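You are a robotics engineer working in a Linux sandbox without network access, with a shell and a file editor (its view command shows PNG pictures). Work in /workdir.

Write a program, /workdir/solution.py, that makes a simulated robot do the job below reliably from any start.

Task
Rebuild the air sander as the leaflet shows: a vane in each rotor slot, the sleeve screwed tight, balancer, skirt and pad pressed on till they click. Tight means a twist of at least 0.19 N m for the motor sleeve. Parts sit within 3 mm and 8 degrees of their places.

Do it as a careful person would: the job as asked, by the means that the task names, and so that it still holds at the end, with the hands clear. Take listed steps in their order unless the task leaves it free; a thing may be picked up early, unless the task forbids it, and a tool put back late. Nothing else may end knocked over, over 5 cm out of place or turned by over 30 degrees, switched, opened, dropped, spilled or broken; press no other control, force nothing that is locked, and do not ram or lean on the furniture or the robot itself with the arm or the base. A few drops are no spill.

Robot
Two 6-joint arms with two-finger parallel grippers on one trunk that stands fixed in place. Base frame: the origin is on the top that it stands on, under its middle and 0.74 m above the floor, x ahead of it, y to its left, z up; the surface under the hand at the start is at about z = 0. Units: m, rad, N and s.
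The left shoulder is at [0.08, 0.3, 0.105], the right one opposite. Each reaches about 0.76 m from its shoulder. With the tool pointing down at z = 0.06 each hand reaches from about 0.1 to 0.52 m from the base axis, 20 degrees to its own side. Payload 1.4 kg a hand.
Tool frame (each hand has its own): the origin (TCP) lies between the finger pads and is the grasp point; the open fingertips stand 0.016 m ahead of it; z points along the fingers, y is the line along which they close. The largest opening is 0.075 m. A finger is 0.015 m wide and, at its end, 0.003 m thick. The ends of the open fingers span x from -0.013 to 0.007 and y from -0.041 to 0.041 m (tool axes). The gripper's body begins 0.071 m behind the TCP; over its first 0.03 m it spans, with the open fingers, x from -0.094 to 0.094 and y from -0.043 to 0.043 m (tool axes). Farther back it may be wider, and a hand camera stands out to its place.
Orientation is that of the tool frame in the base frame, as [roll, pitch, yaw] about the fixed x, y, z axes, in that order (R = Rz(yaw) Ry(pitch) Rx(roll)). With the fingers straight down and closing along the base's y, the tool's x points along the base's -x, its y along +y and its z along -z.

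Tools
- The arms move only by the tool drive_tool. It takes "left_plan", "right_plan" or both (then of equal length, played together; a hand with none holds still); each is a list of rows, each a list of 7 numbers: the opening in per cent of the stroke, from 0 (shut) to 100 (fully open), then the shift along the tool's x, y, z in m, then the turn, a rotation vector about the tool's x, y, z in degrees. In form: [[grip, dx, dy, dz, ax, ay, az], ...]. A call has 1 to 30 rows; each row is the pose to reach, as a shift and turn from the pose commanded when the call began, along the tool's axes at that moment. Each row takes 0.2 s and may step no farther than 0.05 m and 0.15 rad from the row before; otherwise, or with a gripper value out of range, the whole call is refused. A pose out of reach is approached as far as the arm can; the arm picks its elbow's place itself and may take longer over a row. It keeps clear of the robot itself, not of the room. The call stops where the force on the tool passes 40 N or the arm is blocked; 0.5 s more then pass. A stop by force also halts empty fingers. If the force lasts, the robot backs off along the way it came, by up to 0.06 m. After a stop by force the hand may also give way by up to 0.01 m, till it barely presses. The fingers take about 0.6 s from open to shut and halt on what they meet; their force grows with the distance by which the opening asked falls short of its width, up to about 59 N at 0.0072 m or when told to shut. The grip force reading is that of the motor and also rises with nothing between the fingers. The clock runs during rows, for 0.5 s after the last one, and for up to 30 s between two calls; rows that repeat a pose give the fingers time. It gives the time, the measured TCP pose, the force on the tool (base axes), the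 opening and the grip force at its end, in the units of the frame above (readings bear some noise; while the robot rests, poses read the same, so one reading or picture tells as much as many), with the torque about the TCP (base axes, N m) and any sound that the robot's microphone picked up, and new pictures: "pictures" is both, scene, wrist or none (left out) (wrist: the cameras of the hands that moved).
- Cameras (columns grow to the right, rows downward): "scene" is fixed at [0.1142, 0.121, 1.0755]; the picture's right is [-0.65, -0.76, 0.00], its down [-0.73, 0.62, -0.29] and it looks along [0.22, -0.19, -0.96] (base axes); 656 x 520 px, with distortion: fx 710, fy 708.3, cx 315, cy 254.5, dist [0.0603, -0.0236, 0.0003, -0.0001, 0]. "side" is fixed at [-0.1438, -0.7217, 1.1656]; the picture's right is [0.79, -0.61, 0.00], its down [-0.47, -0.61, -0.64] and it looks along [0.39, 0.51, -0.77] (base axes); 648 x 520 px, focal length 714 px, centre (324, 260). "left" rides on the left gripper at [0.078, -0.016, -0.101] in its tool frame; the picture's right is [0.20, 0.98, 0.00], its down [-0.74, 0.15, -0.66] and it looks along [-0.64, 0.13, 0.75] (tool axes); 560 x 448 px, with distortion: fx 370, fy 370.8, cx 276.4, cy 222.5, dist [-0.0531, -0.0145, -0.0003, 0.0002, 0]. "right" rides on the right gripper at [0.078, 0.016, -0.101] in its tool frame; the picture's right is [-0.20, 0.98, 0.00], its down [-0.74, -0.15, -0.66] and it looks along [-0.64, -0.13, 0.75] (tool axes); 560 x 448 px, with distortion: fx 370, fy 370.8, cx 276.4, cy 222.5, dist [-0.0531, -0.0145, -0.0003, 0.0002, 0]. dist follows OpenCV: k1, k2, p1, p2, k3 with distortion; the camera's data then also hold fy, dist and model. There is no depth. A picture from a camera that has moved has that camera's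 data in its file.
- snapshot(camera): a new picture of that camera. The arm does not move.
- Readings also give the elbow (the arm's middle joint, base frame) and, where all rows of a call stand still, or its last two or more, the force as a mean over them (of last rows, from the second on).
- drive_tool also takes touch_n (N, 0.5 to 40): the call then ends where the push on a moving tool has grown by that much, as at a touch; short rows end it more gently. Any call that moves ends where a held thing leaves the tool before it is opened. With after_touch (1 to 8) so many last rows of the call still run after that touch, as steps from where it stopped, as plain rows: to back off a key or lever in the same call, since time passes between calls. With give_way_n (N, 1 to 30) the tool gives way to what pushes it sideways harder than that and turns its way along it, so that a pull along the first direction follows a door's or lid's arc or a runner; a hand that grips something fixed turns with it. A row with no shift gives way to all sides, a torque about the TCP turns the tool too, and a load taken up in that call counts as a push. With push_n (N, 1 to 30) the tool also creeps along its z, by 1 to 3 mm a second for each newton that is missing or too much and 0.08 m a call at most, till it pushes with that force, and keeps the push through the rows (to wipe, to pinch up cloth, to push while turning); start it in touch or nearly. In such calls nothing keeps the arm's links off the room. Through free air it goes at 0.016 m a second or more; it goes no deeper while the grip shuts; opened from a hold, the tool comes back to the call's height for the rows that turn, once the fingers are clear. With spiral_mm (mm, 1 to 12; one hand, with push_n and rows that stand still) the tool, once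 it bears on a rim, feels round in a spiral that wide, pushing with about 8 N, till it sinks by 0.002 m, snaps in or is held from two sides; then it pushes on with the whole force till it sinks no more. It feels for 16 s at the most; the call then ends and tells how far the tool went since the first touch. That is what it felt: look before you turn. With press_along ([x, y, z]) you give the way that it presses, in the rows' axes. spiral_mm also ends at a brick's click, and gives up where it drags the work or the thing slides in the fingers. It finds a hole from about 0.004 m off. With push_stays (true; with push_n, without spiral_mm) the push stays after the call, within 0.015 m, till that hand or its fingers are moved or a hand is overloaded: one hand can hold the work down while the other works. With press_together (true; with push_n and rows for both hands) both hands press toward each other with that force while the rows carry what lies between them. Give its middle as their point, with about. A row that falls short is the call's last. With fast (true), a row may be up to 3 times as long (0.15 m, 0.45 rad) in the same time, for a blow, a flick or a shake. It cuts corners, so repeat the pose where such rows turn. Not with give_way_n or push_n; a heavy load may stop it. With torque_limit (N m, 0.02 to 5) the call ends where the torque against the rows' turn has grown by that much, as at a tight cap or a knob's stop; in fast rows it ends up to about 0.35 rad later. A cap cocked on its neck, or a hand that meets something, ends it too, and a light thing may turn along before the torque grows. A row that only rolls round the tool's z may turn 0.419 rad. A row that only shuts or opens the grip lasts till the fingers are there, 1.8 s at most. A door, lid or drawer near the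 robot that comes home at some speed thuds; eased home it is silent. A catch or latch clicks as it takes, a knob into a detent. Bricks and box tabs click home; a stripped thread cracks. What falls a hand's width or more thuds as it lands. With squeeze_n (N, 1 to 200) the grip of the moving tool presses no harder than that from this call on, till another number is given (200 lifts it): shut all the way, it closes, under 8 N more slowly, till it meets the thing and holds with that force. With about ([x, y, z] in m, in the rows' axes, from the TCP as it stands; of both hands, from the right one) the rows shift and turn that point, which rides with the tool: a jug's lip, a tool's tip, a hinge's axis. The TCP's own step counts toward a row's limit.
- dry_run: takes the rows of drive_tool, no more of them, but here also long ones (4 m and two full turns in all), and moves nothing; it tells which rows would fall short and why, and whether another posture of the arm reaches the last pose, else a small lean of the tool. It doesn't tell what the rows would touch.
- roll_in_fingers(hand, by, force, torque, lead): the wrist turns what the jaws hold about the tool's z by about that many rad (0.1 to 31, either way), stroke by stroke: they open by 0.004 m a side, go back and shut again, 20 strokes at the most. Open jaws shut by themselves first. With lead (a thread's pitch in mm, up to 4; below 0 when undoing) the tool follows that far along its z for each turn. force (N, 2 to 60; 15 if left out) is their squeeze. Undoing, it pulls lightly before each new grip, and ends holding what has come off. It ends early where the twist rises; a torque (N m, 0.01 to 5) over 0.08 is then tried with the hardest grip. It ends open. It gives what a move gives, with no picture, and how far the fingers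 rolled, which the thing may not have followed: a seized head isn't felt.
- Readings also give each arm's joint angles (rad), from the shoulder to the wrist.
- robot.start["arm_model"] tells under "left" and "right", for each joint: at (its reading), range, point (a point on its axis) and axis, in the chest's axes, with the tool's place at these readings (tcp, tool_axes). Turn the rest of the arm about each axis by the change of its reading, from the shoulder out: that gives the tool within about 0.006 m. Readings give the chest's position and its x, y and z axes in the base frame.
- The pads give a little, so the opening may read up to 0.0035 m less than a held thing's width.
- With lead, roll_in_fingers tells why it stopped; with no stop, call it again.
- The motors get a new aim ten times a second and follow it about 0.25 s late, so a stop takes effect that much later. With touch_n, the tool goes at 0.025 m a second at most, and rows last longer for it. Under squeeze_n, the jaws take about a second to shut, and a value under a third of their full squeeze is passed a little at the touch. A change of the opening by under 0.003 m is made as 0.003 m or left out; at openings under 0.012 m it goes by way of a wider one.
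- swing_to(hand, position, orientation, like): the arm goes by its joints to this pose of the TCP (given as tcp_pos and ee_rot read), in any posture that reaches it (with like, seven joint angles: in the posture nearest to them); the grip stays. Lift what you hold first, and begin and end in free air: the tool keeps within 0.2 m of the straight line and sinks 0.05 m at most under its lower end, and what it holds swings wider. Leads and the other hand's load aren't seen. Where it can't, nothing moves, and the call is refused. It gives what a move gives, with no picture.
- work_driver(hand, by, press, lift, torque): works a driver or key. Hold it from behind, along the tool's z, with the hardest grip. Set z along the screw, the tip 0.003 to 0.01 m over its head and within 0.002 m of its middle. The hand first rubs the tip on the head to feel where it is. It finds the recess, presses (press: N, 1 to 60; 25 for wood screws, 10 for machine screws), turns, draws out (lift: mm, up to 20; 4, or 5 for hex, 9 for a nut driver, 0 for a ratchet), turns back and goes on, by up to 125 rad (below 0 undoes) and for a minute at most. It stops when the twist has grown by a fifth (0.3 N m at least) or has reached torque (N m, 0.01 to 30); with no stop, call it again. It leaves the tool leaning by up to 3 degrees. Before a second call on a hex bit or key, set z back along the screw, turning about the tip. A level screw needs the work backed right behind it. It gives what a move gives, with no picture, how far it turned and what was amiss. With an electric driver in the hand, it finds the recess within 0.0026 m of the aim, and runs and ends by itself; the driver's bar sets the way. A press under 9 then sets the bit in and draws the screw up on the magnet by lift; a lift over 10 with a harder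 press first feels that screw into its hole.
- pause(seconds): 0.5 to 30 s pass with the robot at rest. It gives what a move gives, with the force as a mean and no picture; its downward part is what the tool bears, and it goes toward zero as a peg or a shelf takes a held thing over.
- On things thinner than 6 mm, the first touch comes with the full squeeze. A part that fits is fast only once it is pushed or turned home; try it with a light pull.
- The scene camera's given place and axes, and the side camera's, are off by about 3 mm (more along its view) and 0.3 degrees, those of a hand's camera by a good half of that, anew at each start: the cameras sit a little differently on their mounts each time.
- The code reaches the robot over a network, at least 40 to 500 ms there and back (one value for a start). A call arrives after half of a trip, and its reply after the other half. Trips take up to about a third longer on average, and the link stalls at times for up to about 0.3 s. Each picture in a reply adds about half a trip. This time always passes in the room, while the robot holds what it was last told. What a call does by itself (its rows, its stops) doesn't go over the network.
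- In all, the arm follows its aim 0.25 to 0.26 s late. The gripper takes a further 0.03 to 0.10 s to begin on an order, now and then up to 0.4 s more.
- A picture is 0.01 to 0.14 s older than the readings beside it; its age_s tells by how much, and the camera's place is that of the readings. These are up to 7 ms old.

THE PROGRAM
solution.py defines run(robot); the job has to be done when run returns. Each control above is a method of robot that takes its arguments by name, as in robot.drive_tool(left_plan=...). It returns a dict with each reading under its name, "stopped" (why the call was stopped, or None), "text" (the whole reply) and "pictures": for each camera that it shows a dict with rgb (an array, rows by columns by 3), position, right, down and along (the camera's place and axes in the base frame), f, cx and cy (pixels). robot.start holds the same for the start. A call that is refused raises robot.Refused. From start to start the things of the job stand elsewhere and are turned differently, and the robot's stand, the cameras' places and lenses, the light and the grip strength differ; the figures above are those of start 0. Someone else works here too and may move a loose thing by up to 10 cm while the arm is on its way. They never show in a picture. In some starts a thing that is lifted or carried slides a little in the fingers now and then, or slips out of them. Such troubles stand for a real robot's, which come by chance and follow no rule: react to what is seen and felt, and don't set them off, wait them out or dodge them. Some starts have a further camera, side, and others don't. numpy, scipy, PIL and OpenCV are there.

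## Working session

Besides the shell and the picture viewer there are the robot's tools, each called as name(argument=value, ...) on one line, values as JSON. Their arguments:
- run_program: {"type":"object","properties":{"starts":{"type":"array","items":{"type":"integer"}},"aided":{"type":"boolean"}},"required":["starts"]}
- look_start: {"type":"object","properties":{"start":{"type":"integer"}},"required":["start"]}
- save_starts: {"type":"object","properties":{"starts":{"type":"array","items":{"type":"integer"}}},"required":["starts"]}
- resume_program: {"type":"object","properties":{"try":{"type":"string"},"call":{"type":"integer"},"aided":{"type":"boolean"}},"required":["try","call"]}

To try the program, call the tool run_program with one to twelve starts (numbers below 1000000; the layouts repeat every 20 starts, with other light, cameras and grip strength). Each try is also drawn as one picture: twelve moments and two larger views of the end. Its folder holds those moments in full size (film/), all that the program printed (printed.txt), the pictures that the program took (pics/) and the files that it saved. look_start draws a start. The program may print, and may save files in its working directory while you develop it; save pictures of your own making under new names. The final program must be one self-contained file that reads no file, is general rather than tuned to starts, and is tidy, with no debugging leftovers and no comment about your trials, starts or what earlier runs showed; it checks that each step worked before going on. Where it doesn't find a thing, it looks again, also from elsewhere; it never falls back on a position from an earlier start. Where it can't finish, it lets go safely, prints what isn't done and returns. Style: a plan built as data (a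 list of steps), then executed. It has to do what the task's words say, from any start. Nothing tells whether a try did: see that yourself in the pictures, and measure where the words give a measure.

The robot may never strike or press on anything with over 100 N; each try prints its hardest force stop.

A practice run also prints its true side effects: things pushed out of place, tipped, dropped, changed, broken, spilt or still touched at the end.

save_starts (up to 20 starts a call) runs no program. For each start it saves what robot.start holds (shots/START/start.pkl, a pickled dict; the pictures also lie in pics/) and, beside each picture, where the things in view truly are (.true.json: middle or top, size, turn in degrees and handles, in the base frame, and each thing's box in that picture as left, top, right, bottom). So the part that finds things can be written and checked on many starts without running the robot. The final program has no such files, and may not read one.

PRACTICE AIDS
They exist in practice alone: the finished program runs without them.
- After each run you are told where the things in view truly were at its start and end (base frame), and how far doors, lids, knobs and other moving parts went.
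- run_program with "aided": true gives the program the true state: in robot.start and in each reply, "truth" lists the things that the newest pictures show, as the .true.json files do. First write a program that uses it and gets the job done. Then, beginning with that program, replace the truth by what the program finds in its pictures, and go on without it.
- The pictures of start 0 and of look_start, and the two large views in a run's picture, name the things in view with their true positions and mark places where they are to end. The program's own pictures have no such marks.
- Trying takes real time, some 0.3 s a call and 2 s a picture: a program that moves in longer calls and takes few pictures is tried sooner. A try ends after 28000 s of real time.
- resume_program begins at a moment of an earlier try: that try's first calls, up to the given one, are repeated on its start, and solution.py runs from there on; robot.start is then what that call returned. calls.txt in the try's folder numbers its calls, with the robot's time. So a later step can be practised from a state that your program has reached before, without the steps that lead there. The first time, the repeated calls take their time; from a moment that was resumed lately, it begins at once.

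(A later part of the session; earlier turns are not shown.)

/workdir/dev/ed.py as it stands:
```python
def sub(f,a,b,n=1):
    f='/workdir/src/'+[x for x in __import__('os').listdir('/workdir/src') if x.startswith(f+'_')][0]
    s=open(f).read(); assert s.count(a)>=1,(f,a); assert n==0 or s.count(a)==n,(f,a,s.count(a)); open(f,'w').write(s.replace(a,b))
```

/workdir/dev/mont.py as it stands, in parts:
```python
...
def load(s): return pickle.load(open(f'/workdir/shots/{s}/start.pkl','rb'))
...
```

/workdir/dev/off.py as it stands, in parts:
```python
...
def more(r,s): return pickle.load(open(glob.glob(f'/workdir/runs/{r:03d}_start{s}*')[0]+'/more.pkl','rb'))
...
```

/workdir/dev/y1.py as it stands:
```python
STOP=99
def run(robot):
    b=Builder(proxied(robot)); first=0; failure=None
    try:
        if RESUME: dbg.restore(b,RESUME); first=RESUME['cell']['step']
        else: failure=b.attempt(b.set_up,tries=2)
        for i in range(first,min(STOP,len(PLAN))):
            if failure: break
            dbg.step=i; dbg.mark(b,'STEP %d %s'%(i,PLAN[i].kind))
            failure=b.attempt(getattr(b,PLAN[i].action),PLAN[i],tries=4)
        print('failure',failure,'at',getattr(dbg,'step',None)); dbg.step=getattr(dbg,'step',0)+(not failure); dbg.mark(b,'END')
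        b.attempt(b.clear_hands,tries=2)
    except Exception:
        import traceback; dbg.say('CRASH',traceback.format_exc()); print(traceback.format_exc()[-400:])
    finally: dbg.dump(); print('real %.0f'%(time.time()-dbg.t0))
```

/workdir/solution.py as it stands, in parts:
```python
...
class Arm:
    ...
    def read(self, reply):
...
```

run_program(starts=[0,1,2,3,4,5,6,7,8,9,10,11], aided=true)

```text
start 0: the program ran to its end; ended at 3 s after 3 calls; force stops 0; side effects: none; picture: runs/020_start0/film.png
truly, at the start (base frame, m): rear end plate middle [0.256, -0.159, 0.021], turned -102.0 degrees; rotor middle [0.5, -0.097, 0.04], turned 109.0 degrees; motor cylinder middle [0.331, 0.326, 0.023], turned -84.0 degrees; vane middle [0.465, 0.28, 0.022], turned -90.0 degrees; vane middle [0.465, 0.242, 0.022], turned -90.0 degrees; vane middle [0.465, 0.204, 0.022], turned -90.0 degrees; vane middle [0.465, 0.166, 0.022], turned -90.0 degrees; vane middle [0.465, 0.128, 0.022], turned -90.0 degrees; front end plate middle [0.235, -0.007, 0.018], turned -140.0 degrees; motor sleeve middle [0.481, 0.01, 0.039], turned -32.0 degrees; balancer middle [0.368, -0.244, 0.022], turned 132.0 degrees; dust skirt middle [0.376, -0.388, 0.019], turned 117.0 degrees; sanding pad middle [0.484, -0.369, 0.023], turned 1.0 degrees; clamped sander body middle [0.36, -0.027, 0.046], turned -90.0 degrees; sander work board middle [0.365, -0.02, 0.012], turned -90.0 degrees; leaflet middle [0.646, 0.005, 0.133], turned -91.0 degrees
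truly, at the end (base frame, m): rear end plate middle [0.256, -0.159, 0.021], turned -102.0 degrees; rotor middle [0.5, -0.097, 0.04], turned 109.0 degrees; motor cylinder middle [0.331, 0.326, 0.023], turned -84.0 degrees; vane middle [0.465, 0.28, 0.022], turned -90.0 degrees; vane middle [0.465, 0.242, 0.022], turned -90.0 degrees; vane middle [0.465, 0.204, 0.022], turned -90.0 degrees; vane middle [0.465, 0.166, 0.022], turned -90.0 degrees; vane middle [0.465, 0.128, 0.022], turned -90.0 degrees; front end plate middle [0.235, -0.007, 0.018], turned -140.0 degrees; motor sleeve middle [0.481, 0.01, 0.039], turned -32.0 degrees; balancer middle [0.368, -0.244, 0.022], turned 132.0 degrees; dust skirt middle [0.376, -0.388, 0.019], turned 117.0 degrees; sanding pad middle [0.484, -0.369, 0.023], turned 1.0 degrees; clamped sander body middle [0.36, -0.027, 0.046], turned -90.0 degrees; sander work board middle [0.365, -0.02, 0.012], turned -90.0 degrees

                                                                             ~~~~~~~~~^^^^^^^^^^^^^^^^^^^^^^^^^^^
  File "solution.py", line 850, in call
    arm.read(reply)
    ~~~~~~~~^^^^^^^
  File "solution.py", line 627, in read
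    R = Rotation.from_euler("xyz", reply[self.hand + "_ee_rot"]).as_matrix()
                                   ~~~~~^^^^^^^^^^^^^^^^^^^^^^^
KeyError: 'left_ee_rot'

real 7

start 1: the program ran to its end; ended at 3 s after 3 calls; force stops 0; side effects: none; picture: runs/020_start1/film.png
truly, at the start (base frame, m): rear end plate middle [0.225, 0.096, 0.021], turned -57.0 degrees; rotor middle [0.335, 0.165, 0.04], turned -39.0 degrees; motor cylinder middle [0.381, 0.374, 0.023], turned -139.0 degrees; vane middle [0.465, 0.33, 0.022], turned -90.0 degrees; vane middle [0.465, 0.292, 0.022], turned -90.0 degrees; vane middle [0.465, 0.254, 0.022], turned -90.0 degrees; vane middle [0.465, 0.216, 0.022], turned -90.0 degrees; vane middle [0.465, 0.178, 0.022], turned -90.0 degrees; front end plate middle [0.238, 0.019, 0.018], turned 4.0 degrees; motor sleeve middle [0.488, -0.05, 0.039], turned -179.0 degrees; balancer middle [0.314, -0.279, 0.022], turned 177.0 degrees; dust skirt middle [0.379, -0.307, 0.021], turned 94.0 degrees; sanding pad middle [0.454, -0.298, 0.023], turned -19.0 degrees; sander work board middle [0.365, 0.03, 0.012], turned -90.0 degrees; clamped sander body middle [0.36, 0.023, 0.046], turned -90.0 degrees; leaflet middle [0.643, 0.022, 0.133], turned -88.0 degrees
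truly, at the end (base frame, m): rear end plate middle [0.225, 0.096, 0.021], turned -57.0 degrees; rotor middle [0.335, 0.165, 0.04], turned -39.0 degrees; motor cylinder middle [0.381, 0.374, 0.023], turned -139.0 degrees; vane middle [0.465, 0.33, 0.022], turned -90.0 degrees; vane middle [0.465, 0.292, 0.022], turned -90.0 degrees; vane middle [0.465, 0.254, 0.022], turned -90.0 degrees; vane middle [0.465, 0.216, 0.022], turned -90.0 degrees; vane middle [0.465, 0.178, 0.022], turned -90.0 degrees; front end plate middle [0.238, 0.019, 0.018], turned 4.0 degrees; motor sleeve middle [0.488, -0.05, 0.039], turned -179.0 degrees; balancer middle [0.314, -0.279, 0.022], turned 177.0 degrees; dust skirt middle [0.379, -0.307, 0.021], turned 94.0 degrees; sanding pad middle [0.454, -0.298, 0.023], turned -19.0 degrees; clamped sander body middle [0.36, 0.023, 0.046], turned -90.0 degrees; sander work board middle [0.365, 0.03, 0.012], turned -90.0 degrees

                                                                             ~~~~~~~~~^^^^^^^^^^^^^^^^^^^^^^^^^^^
  File "solution.py", line 850, in call
    arm.read(reply)
    ~~~~~~~~^^^^^^^
  File "solution.py", line 627, in read
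    R = Rotation.from_euler("xyz", reply[self.hand + "_ee_rot"]).as_matrix()
                                   ~~~~~^^^^^^^^^^^^^^^^^^^^^^^
KeyError: 'left_ee_rot'

real 5

start 2: the program ran to its end; ended at 3 s after 3 calls; force stops 0; side effects: none; picture: runs/020_start2/film.png
truly, at the start (base frame, m): rear end plate middle [0.178, -0.032, 0.021], turned 84.0 degrees; rotor middle [0.438, 0.031, 0.04], turned 28.0 degrees; motor cylinder middle [0.36, 0.319, 0.023], turned 41.0 degrees; vane middle [0.415, 0.38, 0.022], turned -90.0 degrees; vane middle [0.415, 0.342, 0.022], turned -90.0 degrees; vane middle [0.415, 0.304, 0.022], turned -90.0 degrees; vane middle [0.415, 0.266, 0.022], turned -90.0 degrees; vane middle [0.415, 0.228, 0.022], turned -90.0 degrees; front end plate middle [0.211, 0.143, 0.018], turned -178.0 degrees; motor sleeve middle [0.374, -0.054, 0.039], turned -179.0 degrees; balancer middle [0.27, -0.25, 0.022], turned 141.0 degrees; dust skirt middle [0.339, -0.322, 0.009], turned -48.0 degrees; sanding pad middle [0.46, -0.177, 0.023], turned 7.0 degrees; sander work board middle [0.315, 0.08, 0.012], turned -90.0 degrees; clamped sander body middle [0.31, 0.073, 0.046], turned -90.0 degrees; leaflet middle [0.597, 0.127, 0.133], turned -89.0 degrees
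truly, at the end (base frame, m): rear end plate middle [0.178, -0.032, 0.021], turned 84.0 degrees; rotor middle [0.438, 0.031, 0.04], turned 28.0 degrees; motor cylinder middle [0.36, 0.319, 0.023], turned 41.0 degrees; vane middle [0.415, 0.38, 0.022], turned -90.0 degrees; vane middle [0.415, 0.342, 0.022], turned -90.0 degrees; vane middle [0.415, 0.304, 0.022], turned -90.0 degrees; vane middle [0.415, 0.266, 0.022], turned -90.0 degrees; vane middle [0.415, 0.228, 0.022], turned -90.0 degrees; front end plate middle [0.211, 0.143, 0.018], turned -178.0 degrees; motor sleeve middle [0.374, -0.054, 0.039], turned -179.0 degrees; balancer middle [0.27, -0.25, 0.022], turned 141.0 degrees; dust skirt middle [0.339, -0.322, 0.009], turned -48.0 degrees; sanding pad middle [0.46, -0.177, 0.023], turned 7.0 degrees; clamped sander body middle [0.31, 0.073, 0.046], turned -90.0 degrees; sander work board middle [0.315, 0.08, 0.012], turned -90.0 degrees; leaflet middle [0.597, 0.127, 0.133], turned -89.0 degrees

                                                                             ~~~~~~~~~^^^^^^^^^^^^^^^^^^^^^^^^^^^
  File "solution.py", line 850, in call
    arm.read(reply)
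    ~~~~~~~~^^^^^^^
  File "solution.py", line 627, in read
    R = Rotation.from_euler("xyz", reply[self.hand + "_ee_rot"]).as_matrix()
                                   ~~~~~^^^^^^^^^^^^^^^^^^^^^^^
KeyError: 'left_ee_rot'

real 5

start 3: the program ran to its end; ended at 3 s after 3 calls; force stops 0; side effects: none; picture: runs/020_start3/film.png
truly, at the start (base frame, m): rear end plate middle [0.239, 0.19, 0.021], turned 38.0 degrees; rotor middle [0.415, 0.003, 0.04], turned -168.0 degrees; motor cylinder middle [0.359, 0.262, 0.023], turned 65.0 degrees; vane middle [0.415, 0.28, 0.022], turned -90.0 degrees; vane middle [0.415, 0.242, 0.022], turned -90.0 degrees; vane middle [0.415, 0.204, 0.022], turned -90.0 degrees; vane middle [0.415, 0.166, 0.022], turned -90.0 degrees; vane middle [0.415, 0.128, 0.022], turned -90.0 degrees; front end plate middle [0.179, -0.073, 0.018], turned 127.0 degrees; motor sleeve middle [0.422, -0.179, 0.039], turned 146.0 degrees; balancer middle [0.344, -0.436, 0.01], turned -112.0 degrees; dust skirt middle [0.473, -0.285, 0.021], turned 136.0 degrees; sanding pad middle [0.375, -0.28, 0.023], turned 36.0 degrees; clamped sander body middle [0.31, -0.027, 0.046], turned -90.0 degrees; sander work board middle [0.315, -0.02, 0.012], turned -90.0 degrees; leaflet middle [0.587, -0.02, 0.133], turned -90.0 degrees
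truly, at the end (base frame, m): rear end plate middle [0.239, 0.19, 0.021], turned 38.0 degrees; rotor middle [0.415, 0.003, 0.04], turned -168.0 degrees; motor cylinder middle [0.359, 0.262, 0.023], turned 65.0 degrees; vane middle [0.415, 0.28, 0.022], turned -90.0 degrees; vane middle [0.415, 0.242, 0.022], turned -90.0 degrees; vane middle [0.415, 0.204, 0.022], turned -90.0 degrees; vane middle [0.415, 0.166, 0.022], turned -90.0 degrees; vane middle [0.415, 0.128, 0.022], turned -90.0 degrees; front end plate middle [0.179, -0.073, 0.018], turned 127.0 degrees; motor sleeve middle [0.422, -0.179, 0.039], turned 146.0 degrees; balancer middle [0.344, -0.436, 0.01], turned -112.0 degrees; dust skirt middle [0.473, -0.285, 0.021], turned 136.0 degrees; sanding pad middle [0.375, -0.28, 0.023], turned 36.0 degrees; clamped sander body middle [0.31, -0.027, 0.046], turned -90.0 degrees; sander work board middle [0.315, -0.02, 0.012], turned -90.0 degrees; leaflet middle [0.587, -0.02, 0.133], turned -90.0 degrees

                                                                             ~~~~~~~~~^^^^^^^^^^^^^^^^^^^^^^^^^^^
  File "solution.py", line 850, in call
    arm.read(reply)
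    ~~~~~~~~^^^^^^^
  File "solution.py", line 627, in read
    R = Rotation.from_euler("xyz", reply[self.hand + "_ee_rot"]).as_matrix()
                                   ~~~~~^^^^^^^^^^^^^^^^^^^^^^^
KeyError: 'left_ee_rot'

real 6

start 4: the program ran to its end; ended at 3 s after 3 calls; force stops 0; side effects: none; picture: runs/020_start4/film.png
truly, at the start (base frame, m): rear end plate middle [0.215, 0.155, 0.021], turned -175.0 degrees; rotor middle [0.43, 0.228, 0.04], turned 158.0 degrees; motor cylinder middle [0.506, 0.333, 0.023], turned -73.0 degrees; vane middle [0.465, 0.33, 0.022], turned -90.0 degrees; vane middle [0.465, 0.292, 0.022], turned -90.0 degrees; vane middle [0.465, 0.254, 0.022], turned -90.0 degrees; vane middle [0.465, 0.216, 0.022], turned -90.0 degrees; vane middle [0.465, 0.178, 0.022], turned -90.0 degrees; front end plate middle [0.255, -0.223, 0.018], turned 36.0 degrees; motor sleeve middle [0.44, -0.137, 0.039], turned 46.0 degrees; balancer middle [0.443, -0.286, 0.022], turned -144.0 degrees; dust skirt middle [0.435, -0.22, 0.021], turned -90.0 degrees; sanding pad middle [0.337, -0.346, 0.017], turned -176.0 degrees; sander work board middle [0.365, 0.03, 0.012], turned -90.0 degrees; clamped sander body middle [0.36, 0.023, 0.046], turned -90.0 degrees; leaflet middle [0.642, 0.062, 0.133], turned -91.0 degrees
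truly, at the end (base frame, m): rear end plate middle [0.215, 0.155, 0.021], turned -175.0 degrees; rotor middle [0.43, 0.228, 0.04], turned 158.0 degrees; motor cylinder middle [0.506, 0.333, 0.023], turned -73.0 degrees; vane middle [0.465, 0.33, 0.022], turned -90.0 degrees; vane middle [0.465, 0.292, 0.022], turned -90.0 degrees; vane middle [0.465, 0.254, 0.022], turned -90.0 degrees; vane middle [0.465, 0.216, 0.022], turned -90.0 degrees; vane middle [0.465, 0.178, 0.022], turned -90.0 degrees; front end plate middle [0.255, -0.223, 0.018], turned 36.0 degrees; motor sleeve middle [0.44, -0.137, 0.039], turned 46.0 degrees; balancer middle [0.443, -0.286, 0.022], turned -144.0 degrees; dust skirt middle [0.435, -0.22, 0.021], turned -90.0 degrees; sanding pad middle [0.337, -0.346, 0.017], turned -176.0 degrees; clamped sander body middle [0.36, 0.023, 0.046], turned -90.0 degrees; sander work board middle [0.365, 0.03, 0.012], turned -90.0 degrees; leaflet middle [0.642, 0.062, 0.133], turned -91.0 degrees

                                                                             ~~~~~~~~~^^^^^^^^^^^^^^^^^^^^^^^^^^^
  File "solution.py", line 850, in call
    arm.read(reply)
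    ~~~~~~~~^^^^^^^
  File "solution.py", line 627, in read
    R = Rotation.from_euler("xyz", reply[self.hand + "_ee_rot"]).as_matrix()
                                   ~~~~~^^^^^^^^^^^^^^^^^^^^^^^
KeyError: 'left_ee_rot'

real 7

start 5: the program ran to its end; ended at 3 s after 3 calls; force stops 0; side effects: none; picture: runs/020_start5/film.png
truly, at the start (base frame, m): rear end plate middle [0.227, -0.026, 0.021], turned 151.0 degrees; rotor middle [0.466, 0.123, 0.04], turned 83.0 degrees; motor cylinder middle [0.336, 0.37, 0.023], turned 68.0 degrees; vane middle [0.465, 0.33, 0.022], turned -90.0 degrees; vane middle [0.465, 0.292, 0.022], turned -90.0 degrees; vane middle [0.465, 0.254, 0.022], turned -90.0 degrees; vane middle [0.465, 0.216, 0.022], turned -90.0 degrees; vane middle [0.465, 0.178, 0.022], turned -90.0 degrees; front end plate middle [0.224, -0.195, 0.018], turned 167.0 degrees; motor sleeve middle [0.455, -0.125, 0.039], turned -105.0 degrees; balancer middle [0.321, -0.198, 0.022], turned -179.0 degrees; dust skirt middle [0.48, -0.245, 0.021], turned -16.0 degrees; sanding pad middle [0.365, -0.286, 0.023], turned -122.0 degrees; sander work board middle [0.365, 0.03, 0.012], turned -90.0 degrees; clamped sander body middle [0.36, 0.023, 0.046], turned -90.0 degrees; leaflet middle [0.644, 0.017, 0.133], turned -90.0 degrees
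truly, at the end (base frame, m): rear end plate middle [0.227, -0.026, 0.021], turned 151.0 degrees; rotor middle [0.466, 0.123, 0.04], turned 83.0 degrees; motor cylinder middle [0.336, 0.37, 0.023], turned 68.0 degrees; vane middle [0.465, 0.33, 0.022], turned -90.0 degrees; vane middle [0.465, 0.292, 0.022], turned -90.0 degrees; vane middle [0.465, 0.254, 0.022], turned -90.0 degrees; vane middle [0.465, 0.216, 0.022], turned -90.0 degrees; vane middle [0.465, 0.178, 0.022], turned -90.0 degrees; front end plate middle [0.224, -0.195, 0.018], turned 167.0 degrees; motor sleeve middle [0.455, -0.125, 0.039], turned -105.0 degrees; balancer middle [0.321, -0.198, 0.022], turned -179.0 degrees; dust skirt middle [0.48, -0.245, 0.021], turned -16.0 degrees; sanding pad middle [0.365, -0.286, 0.023], turned -122.0 degrees; clamped sander body middle [0.36, 0.023, 0.046], turned -90.0 degrees; sander work board middle [0.365, 0.03, 0.012], turned -90.0 degrees

                                                                             ~~~~~~~~~^^^^^^^^^^^^^^^^^^^^^^^^^^^
  File "solution.py", line 850, in call
    arm.read(reply)
    ~~~~~~~~^^^^^^^
  File "solution.py", line 627, in read
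    R = Rotation.from_euler("xyz", reply[self.hand + "_ee_rot"]).as_matrix()
                                   ~~~~~^^^^^^^^^^^^^^^^^^^^^^^
KeyError: 'left_ee_rot'

real 6

start 6: the program ran to its end; ended at 4 s after 3 calls; force stops 0; side effects: none; picture: runs/020_start6/film.png
truly, at the start (base frame, m): rear end plate middle [0.243, 0.098, 0.021], turned 29.0 degrees; rotor middle [0.467, 0.183, 0.04], turned 161.0 degrees; motor cylinder middle [0.412, 0.428, 0.023], turned -180.0 degrees; vane middle [0.465, 0.342, 0.022], turned -90.0 degrees; vane middle [0.465, 0.304, 0.022], turned -90.0 degrees; vane middle [0.465, 0.266, 0.022], turned -90.0 degrees; vane middle [0.465, 0.228, 0.022], turned -90.0 degrees; front end plate middle [0.242, -0.147, 0.018], turned 28.0 degrees; motor sleeve middle [0.477, -0.047, 0.039], turned 13.0 degrees; balancer middle [0.389, -0.176, 0.022], turned 77.0 degrees; dust skirt middle [0.418, -0.321, 0.009], turned 178.0 degrees; sanding pad middle [0.334, -0.295, 0.017], turned 54.0 degrees; clamped sander body middle [0.36, 0.073, 0.046], turned -90.0 degrees; sander work board middle [0.365, 0.08, 0.012], turned -90.0 degrees; leaflet middle [0.637, 0.08, 0.133], turned -90.0 degrees
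truly, at the end (base frame, m): rear end plate middle [0.243, 0.098, 0.021], turned 29.0 degrees; rotor middle [0.467, 0.183, 0.04], turned 161.0 degrees; motor cylinder middle [0.412, 0.428, 0.023], turned -180.0 degrees; vane middle [0.465, 0.38, 0.022], turned -90.0 degrees; vane middle [0.465, 0.342, 0.022], turned -90.0 degrees; vane middle [0.465, 0.304, 0.022], turned -90.0 degrees; vane middle [0.465, 0.266, 0.022], turned -90.0 degrees; vane middle [0.465, 0.228, 0.022], turned -90.0 degrees; front end plate middle [0.242, -0.147, 0.018], turned 28.0 degrees; motor sleeve middle [0.477, -0.047, 0.039], turned 13.0 degrees; balancer middle [0.389, -0.176, 0.022], turned 77.0 degrees; dust skirt middle [0.418, -0.321, 0.009], turned 178.0 degrees; sanding pad middle [0.334, -0.295, 0.017], turned 54.0 degrees; clamped sander body middle [0.36, 0.073, 0.046], turned -90.0 degrees; sander work board middle [0.365, 0.08, 0.012], turned -90.0 degrees; leaflet middle [0.637, 0.08, 0.133], turned -90.0 degrees

                                                                             ~~~~~~~~~^^^^^^^^^^^^^^^^^^^^^^^^^^^
  File "solution.py", line 850, in call
    arm.read(reply)
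    ~~~~~~~~^^^^^^^
  File "solution.py", line 627, in read
    R = Rotation.from_euler("xyz", reply[self.hand + "_ee_rot"]).as_matrix()
                                   ~~~~~^^^^^^^^^^^^^^^^^^^^^^^
KeyError: 'left_ee_rot'

real 6

start 7: the program ran to its end; ended at 3 s after 3 calls; force stops 0; side effects: none; picture: runs/020_start7/film.png
truly, at the start (base frame, m): rear end plate middle [0.217, 0.181, 0.021], turned 147.0 degrees; rotor middle [0.478, 0.184, 0.04], turned 116.0 degrees; motor cylinder middle [0.387, 0.415, 0.023], turned -81.0 degrees; vane middle [0.465, 0.38, 0.022], turned -90.0 degrees; vane middle [0.465, 0.342, 0.022], turned -90.0 degrees; vane middle [0.465, 0.304, 0.022], turned -90.0 degrees; vane middle [0.465, 0.266, 0.022], turned -90.0 degrees; vane middle [0.465, 0.228, 0.022], turned -90.0 degrees; front end plate middle [0.306, -0.251, 0.018], turned -127.0 degrees; motor sleeve middle [0.453, -0.079, 0.039], turned -26.0 degrees; balancer middle [0.384, -0.211, 0.022], turned 144.0 degrees; dust skirt middle [0.523, -0.21, 0.021], turned 18.0 degrees; sanding pad middle [0.351, -0.328, 0.011], turned -5.0 degrees; clamped sander body middle [0.36, 0.073, 0.046], turned -90.0 degrees; sander work board middle [0.365, 0.08, 0.012], turned -90.0 degrees; leaflet middle [0.643, 0.083, 0.133], turned -89.0 degrees
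truly, at the end (base frame, m): rear end plate middle [0.217, 0.181, 0.021], turned 147.0 degrees; rotor middle [0.478, 0.184, 0.04], turned 116.0 degrees; motor cylinder middle [0.387, 0.415, 0.023], turned -81.0 degrees; vane middle [0.465, 0.38, 0.022], turned -90.0 degrees; vane middle [0.465, 0.342, 0.022], turned -90.0 degrees; vane middle [0.465, 0.304, 0.022], turned -90.0 degrees; vane middle [0.465, 0.266, 0.022], turned -90.0 degrees; vane middle [0.465, 0.228, 0.022], turned -90.0 degrees; front end plate middle [0.306, -0.251, 0.018], turned -127.0 degrees; motor sleeve middle [0.453, -0.079, 0.039], turned -26.0 degrees; balancer middle [0.384, -0.211, 0.022], turned 144.0 degrees; dust skirt middle [0.523, -0.21, 0.021], turned 18.0 degrees; sanding pad middle [0.351, -0.328, 0.011], turned -5.0 degrees; clamped sander body middle [0.36, 0.073, 0.046], turned -90.0 degrees; sander work board middle [0.365, 0.08, 0.012], turned -90.0 degrees; leaflet middle [0.643, 0.083, 0.133], turned -89.0 degrees

                                                                             ~~~~~~~~~^^^^^^^^^^^^^^^^^^^^^^^^^^^
  File "solution.py", line 850, in call
    arm.read(reply)
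    ~~~~~~~~^^^^^^^
  File "solution.py", line 627, in read
    R = Rotation.from_euler("xyz", reply[self.hand + "_ee_rot"]).as_matrix()
                                   ~~~~~^^^^^^^^^^^^^^^^^^^^^^^
KeyError: 'left_ee_rot'

real 5

start 8: the program ran to its end; ended at 3 s after 3 calls; force stops 0; side effects: none; picture: runs/020_start8/film.png
truly, at the start (base frame, m): rear end plate middle [0.249, 0.077, 0.021], turned -21.0 degrees; rotor middle [0.501, 0.195, 0.04], turned 109.0 degrees; motor cylinder middle [0.368, 0.388, 0.023], turned -120.0 degrees; vane middle [0.465, 0.33, 0.022], turned -90.0 degrees; vane middle [0.465, 0.292, 0.022], turned -90.0 degrees; vane middle [0.465, 0.254, 0.022], turned -90.0 degrees; vane middle [0.465, 0.216, 0.022], turned -90.0 degrees; vane middle [0.465, 0.178, 0.022], turned -90.0 degrees; front end plate middle [0.265, -0.111, 0.018], turned 15.0 degrees; motor sleeve middle [0.391, -0.14, 0.039], turned 29.0 degrees; balancer middle [0.325, -0.307, 0.022], turned -97.0 degrees; dust skirt middle [0.427, -0.388, 0.009], turned 53.0 degrees; sanding pad middle [0.458, -0.3, 0.023], turned -56.0 degrees; sander work board middle [0.365, 0.03, 0.012], turned -90.0 degrees; clamped sander body middle [0.36, 0.023, 0.046], turned -90.0 degrees; leaflet middle [0.637, 0.03, 0.133], turned -90.0 degrees
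truly, at the end (base frame, m): rear end plate middle [0.249, 0.077, 0.021], turned -21.0 degrees; rotor middle [0.501, 0.195, 0.04], turned 109.0 degrees; motor cylinder middle [0.368, 0.388, 0.023], turned -120.0 degrees; vane middle [0.465, 0.33, 0.022], turned -90.0 degrees; vane middle [0.465, 0.292, 0.022], turned -90.0 degrees; vane middle [0.465, 0.254, 0.022], turned -90.0 degrees; vane middle [0.465, 0.216, 0.022], turned -90.0 degrees; vane middle [0.465, 0.178, 0.022], turned -90.0 degrees; front end plate middle [0.265, -0.111, 0.018], turned 15.0 degrees; motor sleeve middle [0.391, -0.14, 0.039], turned 29.0 degrees; balancer middle [0.325, -0.307, 0.022], turned -97.0 degrees; dust skirt middle [0.427, -0.388, 0.009], turned 53.0 degrees; sanding pad middle [0.458, -0.3, 0.023], turned -56.0 degrees; clamped sander body middle [0.36, 0.023, 0.046], turned -90.0 degrees; sander work board middle [0.365, 0.03, 0.012], turned -90.0 degrees; leaflet middle [0.637, 0.03, 0.133], turned -90.0 degrees

                                                                             ~~~~~~~~~^^^^^^^^^^^^^^^^^^^^^^^^^^^
  File "solution.py", line 850, in call
    arm.read(reply)
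    ~~~~~~~~^^^^^^^
  File "solution.py", line 627, in read
    R = Rotation.from_euler("xyz", reply[self.hand + "_ee_rot"]).as_matrix()
                                   ~~~~~^^^^^^^^^^^^^^^^^^^^^^^
KeyError: 'left_ee_rot'

real 6

start 9: the program ran to its end; ended at 4 s after 3 calls; force stops 0; side effects: none; picture: runs/020_start9/film.png
truly, at the start (base frame, m): rear end plate middle [0.244, -0.046, 0.021], turned -69.0 degrees; rotor middle [0.329, 0.266, 0.026], turned 88.0 degrees; motor cylinder middle [0.387, 0.384, 0.023], turned 62.0 degrees; vane middle [0.465, 0.38, 0.022], turned -90.0 degrees; vane middle [0.465, 0.342, 0.022], turned -90.0 degrees; vane middle [0.465, 0.304, 0.022], turned -90.0 degrees; vane middle [0.465, 0.266, 0.022], turned -90.0 degrees; vane middle [0.465, 0.228, 0.022], turned -90.0 degrees; front end plate middle [0.292, -0.174, 0.018], turned -66.0 degrees; motor sleeve middle [0.486, -0.093, 0.039], turned -155.0 degrees; balancer middle [0.314, -0.292, 0.016], turned 24.0 degrees; dust skirt middle [0.388, -0.287, 0.019], turned 103.0 degrees; sanding pad middle [0.482, -0.274, 0.023], turned 83.0 degrees; clamped sander body middle [0.36, 0.073, 0.046], turned -90.0 degrees; sander work board middle [0.365, 0.08, 0.012], turned -90.0 degrees; leaflet middle [0.638, 0.022, 0.133], turned -90.0 degrees
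truly, at the end (base frame, m): rear end plate middle [0.244, -0.046, 0.021], turned -69.0 degrees; rotor middle [0.329, 0.266, 0.026], turned 88.0 degrees; motor cylinder middle [0.387, 0.384, 0.023], turned 62.0 degrees; vane middle [0.465, 0.38, 0.022], turned -90.0 degrees; vane middle [0.465, 0.342, 0.022], turned -90.0 degrees; vane middle [0.465, 0.304, 0.022], turned -90.0 degrees; vane middle [0.465, 0.266, 0.022], turned -90.0 degrees; vane middle [0.465, 0.228, 0.022], turned -90.0 degrees; front end plate middle [0.292, -0.174, 0.018], turned -66.0 degrees; motor sleeve middle [0.486, -0.093, 0.039], turned -155.0 degrees; balancer middle [0.314, -0.292, 0.016], turned 24.0 degrees; dust skirt middle [0.388, -0.287, 0.019], turned 103.0 degrees; sanding pad middle [0.482, -0.274, 0.023], turned 83.0 degrees; clamped sander body middle [0.36, 0.073, 0.046], turned -90.0 degrees; sander work board middle [0.365, 0.08, 0.012], turned -90.0 degrees; leaflet middle [0.638, 0.022, 0.133], turned -90.0 degrees

                                                                             ~~~~~~~~~^^^^^^^^^^^^^^^^^^^^^^^^^^^
  File "solution.py", line 850, in call
    arm.read(reply)
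    ~~~~~~~~^^^^^^^
  File "solution.py", line 627, in read
    R = Rotation.from_euler("xyz", reply[self.hand + "_ee_rot"]).as_matrix()
                                   ~~~~~^^^^^^^^^^^^^^^^^^^^^^^
KeyError: 'left_ee_rot'

real 6

start 10: the program ran to its end; ended at 3 s after 3 calls; force stops 0; side effects: none; picture: runs/020_start10/film.png
truly, at the start (base frame, m): rear end plate middle [0.22, 0.145, 0.021], turned -95.0 degrees; rotor middle [0.339, 0.135, 0.04], turned 81.0 degrees; motor cylinder middle [0.333, 0.306, 0.023], turned -54.0 degrees; vane middle [0.465, 0.33, 0.022], turned -90.0 degrees; vane middle [0.465, 0.292, 0.022], turned -90.0 degrees; vane middle [0.465, 0.254, 0.022], turned -90.0 degrees; vane middle [0.465, 0.216, 0.022], turned -90.0 degrees; vane middle [0.465, 0.178, 0.022], turned -90.0 degrees; front end plate middle [0.239, -0.025, 0.018], turned 13.0 degrees; motor sleeve middle [0.494, -0.076, 0.039], turned 104.0 degrees; balancer middle [0.318, -0.344, 0.01], turned 132.0 degrees; dust skirt middle [0.401, -0.249, 0.021], turned -57.0 degrees; sanding pad middle [0.492, -0.294, 0.023], turned 25.0 degrees; sander work board middle [0.365, 0.03, 0.012], turned -90.0 degrees; clamped sander body middle [0.36, 0.023, 0.046], turned -90.0 degrees; leaflet middle [0.643, 0.039, 0.133], turned -91.0 degrees
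truly, at the end (base frame, m): rear end plate middle [0.22, 0.145, 0.021], turned -95.0 degrees; rotor middle [0.339, 0.135, 0.04], turned 81.0 degrees; motor cylinder middle [0.333, 0.306, 0.023], turned -54.0 degrees; vane middle [0.465, 0.33, 0.022], turned -90.0 degrees; vane middle [0.465, 0.292, 0.022], turned -90.0 degrees; vane middle [0.465, 0.254, 0.022], turned -90.0 degrees; vane middle [0.465, 0.216, 0.022], turned -90.0 degrees; vane middle [0.465, 0.178, 0.022], turned -90.0 degrees; front end plate middle [0.239, -0.025, 0.018], turned 13.0 degrees; motor sleeve middle [0.494, -0.076, 0.039], turned 104.0 degrees; balancer middle [0.318, -0.344, 0.01], turned 132.0 degrees; dust skirt middle [0.401, -0.249, 0.021], turned -57.0 degrees; sanding pad middle [0.492, -0.294, 0.023], turned 25.0 degrees; clamped sander body middle [0.36, 0.023, 0.046], turned -90.0 degrees; sander work board middle [0.365, 0.03, 0.012], turned -90.0 degrees; leaflet middle [0.643, 0.039, 0.133], turned -91.0 degrees

                                                                             ~~~~~~~~~^^^^^^^^^^^^^^^^^^^^^^^^^^^
  File "solution.py", line 850, in call
    arm.read(reply)
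    ~~~~~~~~^^^^^^^
  File "solution.py", line 627, in read
    R = Rotation.from_euler("xyz", reply[self.hand + "_ee_rot"]).as_matrix()
                                   ~~~~~^^^^^^^^^^^^^^^^^^^^^^^
KeyError: 'left_ee_rot'

real 5

start 11: the program ran to its end; ended at 4 s after 3 calls; force stops 0; side effects: none; picture: runs/020_start11/film.png
truly, at the start (base frame, m): rear end plate middle [0.257, 0.243, 0.021], turned 48.0 degrees; rotor middle [0.461, -0.06, 0.04], turned 98.0 degrees; motor cylinder middle [0.533, 0.342, 0.02], turned 77.0 degrees; vane middle [0.465, 0.33, 0.022], turned -90.0 degrees; vane middle [0.465, 0.292, 0.022], turned -90.0 degrees; vane middle [0.465, 0.254, 0.022], turned -90.0 degrees; vane middle [0.465, 0.216, 0.022], turned -90.0 degrees; vane middle [0.465, 0.178, 0.022], turned -90.0 degrees; front end plate middle [0.283, -0.228, 0.018], turned -6.0 degrees; motor sleeve middle [0.475, -0.182, 0.039], turned 69.0 degrees; balancer middle [0.405, -0.241, 0.022], turned 50.0 degrees; dust skirt middle [0.375, -0.319, 0.021], turned 147.0 degrees; sanding pad middle [0.48, -0.308, 0.023], turned 56.0 degrees; sander work board middle [0.365, 0.03, 0.012], turned -90.0 degrees; clamped sander body middle [0.36, 0.023, 0.046], turned -90.0 degrees; leaflet middle [0.643, 0.008, 0.133], turned -91.0 degrees
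truly, at the end (base frame, m): rear end plate middle [0.257, 0.243, 0.021], turned 48.0 degrees; rotor middle [0.461, -0.06, 0.04], turned 98.0 degrees; motor cylinder middle [0.533, 0.342, 0.02], turned 77.0 degrees; vane middle [0.465, 0.33, 0.022], turned -90.0 degrees; vane middle [0.465, 0.292, 0.022], turned -90.0 degrees; vane middle [0.465, 0.254, 0.022], turned -90.0 degrees; vane middle [0.465, 0.216, 0.022], turned -90.0 degrees; vane middle [0.465, 0.178, 0.022], turned -90.0 degrees; front end plate middle [0.283, -0.228, 0.018], turned -6.0 degrees; motor sleeve middle [0.475, -0.182, 0.039], turned 69.0 degrees; balancer middle [0.405, -0.241, 0.022], turned 50.0 degrees; dust skirt middle [0.375, -0.319, 0.021], turned 147.0 degrees; sanding pad middle [0.48, -0.308, 0.023], turned 56.0 degrees; clamped sander body middle [0.36, 0.023, 0.046], turned -90.0 degrees; sander work board middle [0.365, 0.03, 0.012], turned -90.0 degrees

                                                                             ~~~~~~~~~^^^^^^^^^^^^^^^^^^^^^^^^^^^
  File "solution.py", line 850, in call
    arm.read(reply)
    ~~~~~~~~^^^^^^^
  File "solution.py", line 627, in read
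    R = Rotation.from_euler("xyz", reply[self.hand + "_ee_rot"]).as_matrix()
                                   ~~~~~^^^^^^^^^^^^^^^^^^^^^^^
KeyError: 'left_ee_rot'

real 9
```

```bash
cd /workdir/dev; python3 - <<'E'
from ed import sub
sub('f',"""        for arm in self.arms:
            arm.read(reply)
            if arm.load""","""        for arm in self.arms if name != "snapshot" else ():
            arm.read(reply)
            if arm.load""")
E
cd ..; rm -rf runs/020_*; sed -i 's/print(traceback.format_exc()\[-400:\])/print("CRASH")/' dev/y1.py; dev/mk y1.py; python3 -m pyflakes solution.py 2>&1 | head; python3 - <<'E'
import pickle,glob
M=pickle.load(open(glob.glob('/workdir/runs/018_start0*')[0]+'/more.pkl','rb'))
for c in M['calls']:
    if any(w in c[3]['text'] for w in('snap','click')): print({k:v for k,v in c[3].items() if not k.startswith(('left','right','chest')) and k!='text'})
E
```

```text
python3.13: No module named pyflakes
{'stopped': None, 'time': 673.8, 'heard': 'snap'}
{'stopped': None, 'time': 718.1, 'heard': 'snap'}
```

run_program(starts=[1], aided=true)

```text
start 1: the program ran to its end; ended at 546 s after 526 calls; force stops 1, the hardest at 40 N; side effects: none; picture: runs/021_start1/film.png
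truly, at the start (base frame, m): rear end plate middle [0.225, 0.096, 0.021], turned -57.0 degrees; rotor middle [0.335, 0.165, 0.04], turned -39.0 degrees; motor cylinder middle [0.381, 0.374, 0.023], turned -139.0 degrees; vane middle [0.465, 0.33, 0.022], turned -90.0 degrees; vane middle [0.465, 0.292, 0.022], turned -90.0 degrees; vane middle [0.465, 0.254, 0.022], turned -90.0 degrees; vane middle [0.465, 0.216, 0.022], turned -90.0 degrees; vane middle [0.465, 0.178, 0.022], turned -90.0 degrees; front end plate middle [0.238, 0.019, 0.018], turned 4.0 degrees; motor sleeve middle [0.488, -0.05, 0.039], turned -179.0 degrees; balancer middle [0.314, -0.279, 0.022], turned 177.0 degrees; dust skirt middle [0.379, -0.307, 0.021], turned 94.0 degrees; sanding pad middle [0.454, -0.298, 0.023], turned -19.0 degrees; sander work board middle [0.365, 0.03, 0.012], turned -90.0 degrees; clamped sander body middle [0.36, 0.023, 0.046], turned -90.0 degrees; leaflet middle [0.643, 0.022, 0.133], turned -88.0 degrees
truly, at the end (base frame, m): rear end plate middle [0.361, 0.035, 0.083], turned -57.0 degrees; rotor middle [0.361, 0.035, 0.109], turned -41.0 degrees; motor cylinder middle [0.361, 0.035, 0.1], turned 161.0 degrees; vane middle [0.465, 0.33, 0.022], turned -90.0 degrees; vane middle [0.465, 0.292, 0.022], turned -90.0 degrees; vane middle [0.465, 0.254, 0.022], turned -90.0 degrees; vane middle [0.251, 0.076, 0.022], turned -34.0 degrees; vane middle [0.351, 0.036, 0.101], turned -5.0 degrees; front end plate middle [0.238, 0.019, 0.018], turned 4.0 degrees; motor sleeve middle [0.488, -0.05, 0.039], turned -179.0 degrees; balancer middle [0.314, -0.279, 0.022], turned 177.0 degrees; dust skirt middle [0.379, -0.307, 0.021], turned 94.0 degrees; sanding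 pad middle [0.454, -0.298, 0.023], turned -19.0 degrees; clamped sander body middle [0.361, 0.023, 0.046], turned -90.0 degrees; sander work board middle [0.365, 0.03, 0.012], turned -90.0 degrees
failure the vane would not go in at 3
real 1874
```

```bash
cd /workdir/runs/021_start1; grep -v "look \|step \|fit " log.txt | cut -c1-200 | head -150
```

```text
[3 3s] station 0.66 [356.17  34.6   -3.88] -0.0
[35 50s] leaflet 0.79 [185.28 -16.05   1.5 ]
[35 50s] found skirt 0.74 [  20.26 -342.95   11.13] tilt 0.44
[35 50s] found front plate 0.74 [-122.25  -15.94   12.05] tilt 1.6
[35 50s] found cylinder 0.71 [ 20.9  339.07  11.47] tilt 0.65
[35 50s] found rear plate 0.65 [-135.15   61.21   12.33] tilt 1.61
[35 50s] found rotor 0.61 [-24.9  130.27  11.71] tilt 0.33
[35 50s] found sleeve 0.6 [128.11 -85.2   12.03] tilt 0.67
[35 50s] found balancer 0.49 [ -48.88 -315.34   10.76] tilt 3.45
[35 50s] found pad 0.44 [  95.07 -333.67   11.22] tilt 0.4
[35 50s] === mark 35 STEP 0 rear plate real 153
[35 50s] sits? rear plate [135.15  61.21  61.67] 1.61 False
[35 50s] plan rear plate left direct lean 22 3.21 0.02 [ 0.87 -0.13  2.3   0.66  1.58  0.07] [ 0.7   0.32  1.56  0.92  1.51 -0.09]
[38 84s] sight rear plate 0.75 0 6
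[43 91s] shut rear plate 38.3 52.7
[45 93s] hold [ 7.04  0.48 23.35] gap 38.3
[47 100s] === mark 47 rear plate above real 222
[49 100s] align [ 1.64 -1.65 -1.43  4.25 -0.94 -1.6 ]
[52 102s] align [-2.42  0.49 -1.13  4.19  6.84  0.83]
[55 105s] align [  0.4   -0.02  -0.49   4.06  -6.96 -23.56]
[56 107s] sunk 1.22 [ 0.85 15.26 -8.89 -4.49 -0.63 -0.49]
[58 107s] seen [-0.55  0.23  1.44  8.75 22.3  23.05]
[62 111s] sits? rear plate [0.07 0.11 0.3 ] 0.11 False
[62 111s] === mark 62 STEP 1 rotor real 262
[62 111s] sits? rotor [ 24.97 130.41  69.29] 0.33 False
[62 111s] plan rotor left direct lean 22 3.35 0.02 [ 0.43 -0.01  2.09  0.71  1.53 -0.05] [ 0.69  0.32  1.43  1.04  1.51 -0.1 ]
[65 115s] sight rotor 0.75 0 49
[73 127s] shut rotor 9.0 53.4
[75 128s] hold [16.31  0.95 47.39] gap 9.0
[77 133s] === mark 77 rotor above real 303
[79 133s] align [  2.55  -3.37   3.77  -4.54 -15.9   -1.37]
[82 135s] align [-0.06 -0.68  0.33 -9.87 -6.42 -2.83]
[85 137s] align [-0.15  1.01  0.01 -6.16 -3.38 -7.53]
[88 139s] align [  0.19  -1.32   0.35 -12.41  -8.57  -1.32]
[91 141s] align [  0.39  -1.15   0.32 -12.17 -10.84  -4.65]
[94 143s] align [ 0.16 -0.41  0.   -8.63 -8.04 -4.92]
[95 146s] sunk 2.11 [-0.93 10.22 -4.88 -7.72 -2.43  0.83]
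[97 146s] seen [-0.5   0.57  1.79 31.44 34.47  3.75]
[101 149s] sits? rotor [0.55 0.52 0.27] 0.33 False
[101 149s] === mark 101 STEP 2 cylinder real 352
[101 149s] sits? cylinder [ 20.83 339.18  77.23] 0.65 False
[101 149s] plan cylinder left direct lean 22 3.42 0.02 [-0.23  0.13  2.06  0.62  1.55  0.01] [ 0.7   0.32  1.51  0.97  1.51 -0.1 ]
[105 158s] sight cylinder 0.6 1 7
[112 167s] shut cylinder 38.9 53.3
[114 169s] hold [ 4.89  0.79 23.53] gap 38.9
[116 178s] === mark 116 cylinder above real 396
[118 178s] align [ 2.57  3.69 -0.7  -2.56 -7.55  9.5 ]
[121 180s] align [-0.66 -0.19 -1.71 -2.58 32.54 57.12]
[124 182s] align [ -0.23  -0.15  -1.77  -0.94  26.53 -52.58]
[127 186s] align [-2.03 -0.78  0.06 -5.99  2.18 -3.79]
[130 188s] align [-0.12 -0.41  0.93 -2.69 -8.37 -3.05]
[131 191s] sunk 0.58 [-1.4  17.2  -0.48 -6.7  -0.21 -0.44]
[133 191s] seen [ 0.05  0.29  0.59 22.52 38.2   2.82]
[137 194s] sits? cylinder [0.18 0.16 0.6 ] 1.1 False
[137 194s] === mark 137 STEP 3 vane real 450
[137 194s] plan vane left direct lean 33 5.07 0.02 [ 0.13  0.58  1.44  1.07  0.97 -1.42] [0.82 0.16 1.66 0.9  1.91 0.62]
[140 201s] sight vane 0.59 0 1
[148 210s]   ! drive_tool stopped in row 2 (left hand): the force on the tool passed its limit at 40 N (the readings are from after the stop); the commanded pose is now the measured one ['stops so far
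[149 211s]   ! swing_to None ['stops so far: 1, the hardest at 40 N']
[149 211s] FAILED the left arm was stopped: stopped in row 2 (left hand): the force on the tool passed its limit at 40 N (the readings are from after the stop); the commanded pose is now the measured 
[149 211s] === mark 149 failed real 479
[150 212s]   ! drive_tool None ['stops so far: 1, the hardest at 40 N']
[151 214s]   ! drive_tool None ['stops so far: 1, the hardest at 40 N']
[152 215s]   ! drive_tool None ['stops so far: 1, the hardest at 40 N']
[152 215s] plan vane left direct lean 33 5.04 0.02 [ 0.14  0.57  1.46  1.05  0.98 -1.4 ] [0.82 0.16 1.66 0.9  1.91 0.62]
[153 216s]   ! drive_tool None ['stops so far: 1, the hardest at 40 N']
[154 217s]   ! drive_tool None ['stops so far: 1, the hardest at 40 N']
[155 217s] sight vane 0.6 0 1
[156 220s]   ! drive_tool None ['stops so far: 1, the hardest at 40 N']
[158 221s]   ! drive_tool None ['stops so far: 1, the hardest at 40 N']
[159 222s]   ! drive_tool None ['stops so far: 1, the hardest at 40 N']
[160 223s]   ! drive_tool None ['stops so far: 1, the hardest at 40 N']
[160 223s] shut vane 1.8 52.8
[161 225s]   ! drive_tool None ['stops so far: 1, the hardest at 40 N']
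[162 225s] hold [ 5.79  0.67 27.33] gap 1.8
[163 232s]   ! drive_tool None ['stops so far: 1, the hardest at 40 N']
[164 239s]   ! drive_tool None ['stops so far: 1, the hardest at 40 N']
[165 244s]   ! drive_tool None ['stops so far: 1, the hardest at 40 N']
[165 244s] === mark 165 vane above real 553
[167 244s] align [  2.31  -0.74   4.91  -2.8  -12.49  -0.69]
[168 246s]   ! drive_tool None ['stops so far: 1, the hardest at 40 N']
[170 246s] align [ 2.22  0.71 -1.1   2.7   1.88  3.09]
[171 248s]   ! drive_tool None ['stops so far: 1, the hardest at 40 N']
[173 248s] align [  0.11  -0.05  -0.6  -19.78   9.18  39.65]
[174 250s]   ! drive_tool None ['stops so far: 1, the hardest at 40 N']
[176 250s] align [  0.06   0.62  -0.65 -12.66   9.85  36.68]
[177 252s]   ! drive_tool None ['stops so far: 1, the hardest at 40 N']
[179 252s] align [ -0.04   0.45  -0.8  -15.35  10.79  43.86]
[180 254s]   ! drive_tool None ['stops so far: 1, the hardest at 40 N']
[182 254s] align [ -0.15   0.05   0.46 -22.23   9.63  52.02]
[184 254s] align [ -0.17   0.04   0.5  -22.07  10.1   54.16]
[186 254s] align [ -0.07   0.03   0.43 -21.36  10.71  54.22]
[188 254s] align [ -0.03   0.05   0.47 -20.8   11.4   52.85]
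[189 260s]   ! drive_tool None ['stops so far: 1, the hardest at 40 N']
[189 260s] sunk -0.11 [-1.01 25.36 -3.7   0.02 -3.2   0.2 ]
[191 260s] FAILED the vane is not to be seen in the jaws
[191 260s] === mark 191 failed real 617
[193 262s]   ! drive_tool None ['stops so far: 1, the hardest at 40 N']
[194 264s]   ! drive_tool None ['stops so far: 1, the hardest at 40 N']
[195 265s]   ! drive_tool None ['stops so far: 1, the hardest at 40 N']
[195 265s] plan vane left direct lean 33 5.22 0.02 [ 0.04  0.58  1.43  1.14  0.97 -1.53] [0.82 0.16 1.66 0.9  1.91 0.62]
[196 266s]   ! drive_tool None ['stops so far: 1, the hardest at 40 N']
[197 272s]   ! drive_tool None ['stops so far: 1, the hardest at 40 N']
[198 272s] sight vane 0.59 0 1
[199 274s]   ! drive_tool None ['stops so far: 1, the hardest at 40 N']
[201 276s]   ! drive_tool None ['stops so far: 1, the hardest at 40 N']
[202 277s]   ! drive_tool None ['stops so far: 1, the hardest at 40 N']
[203 278s]   ! drive_tool None ['stops so far: 1, the hardest at 40 N']
[204 280s]   ! drive_tool None ['stops so far: 1, the hardest at 40 N']
[205 281s]   ! drive_tool None ['stops so far: 1, the hardest at 40 N']
[206 282s]   ! drive_tool None ['stops so far: 1, the hardest at 40 N']
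[206 282s] shut vane 1.8 53.4
[207 283s]   ! drive_tool None ['stops so far: 1, the hardest at 40 N']
[208 283s] hold [ 7.72  0.66 29.43] gap 1.8
[209 289s]   ! drive_tool None ['stops so far: 1, the hardest at 40 N']
[210 291s]   ! drive_tool None ['stops so far: 1, the hardest at 40 N']
[210 291s] === mark 210 vane above real 677
[212 291s] align [ 2.58  1.43 -2.77  9.56  0.69 16.61]
[213 294s]   ! drive_tool None ['stops so far: 1, the hardest at 40 N']
[215 294s] align [  1.93   1.3    2.34   1.06  -6.4  -12.78]
[216 296s]   ! drive_tool None ['stops so far: 1, the hardest at 40 N']
[218 296s] align [ -0.43   0.52  -0.25 -17.45   6.28  36.79]
[219 298s]   ! drive_tool None ['stops so far: 1, the hardest at 40 N']
[221 298s] align [ -0.17   0.4   -0.74 -17.39   6.35  40.85]
[222 300s]   ! drive_tool None ['stops so far: 1, the hardest at 40 N']
[224 300s] align [ -0.13   0.14  -0.85 -19.31   6.95  41.7 ]
[225 302s]   ! drive_tool None ['stops so far: 1, the hardest at 40 N']
[227 302s] align [ -0.05   0.18  -0.83 -18.54   7.18  41.18]
[228 304s]   ! drive_tool None ['stops so far: 1, the hardest at 40 N']
[230 304s] align [ -0.17  -0.2    3.32 -27.06   1.87  61.16]
[231 306s]   ! drive_tool None ['stops so far: 1, the hardest at 40 N']
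[233 306s] align [ -0.31  -0.14   3.39 -22.09   6.6   52.98]
[234 308s]   ! drive_tool None ['stops so far: 1, the hardest at 40 N']
[236 308s] align [ -0.18  -0.01  -2.65 -13.14  14.42  43.2 ]
[237 311s]   ! drive_tool None ['stops so far: 1, the hardest at 40 N']
[237 311s] sunk 5.86 [-2.35 28.69 -3.25 -0.29 -7.16 -0.24]
[239 311s] seen [  0.4   -0.42   6.24  26.92  -2.36 -43.03]
[239 311s] BLOCKED vane
[240 313s]   ! drive_tool None ['stops so far: 1, the hardest at 40 N']
[242 313s] align [  2.49   2.12   2.56  -2.11 -12.85   7.27]
[243 316s]   ! drive_tool None ['stops so far: 1, the hardest at 40 N']
[245 316s] align [  1.05   1.58  -1.76  10.51  -0.84 -21.59]
[246 318s]   ! drive_tool None ['stops so far: 1, the hardest at 40 N']
[248 318s] align [  0.03   0.24   0.39 -12.68   0.41  24.71]
[249 321s]   ! drive_tool None ['stops so far: 1, the hardest at 40 N']
[249 321s] sunk 6.39 [-1.72 35.39  0.79 -0.98 -3.5  -0.47]
[251 321s] seen [  0.89  -1.     7.29  19.57   3.59 -24.77]
[251 321s] BLOCKED vane
[252 323s]   ! drive_tool None ['stops so far: 1, the hardest at 40 N']
[254 323s] align [ 0.64  0.86 -1.96  0.31 -0.99 -4.61]
```

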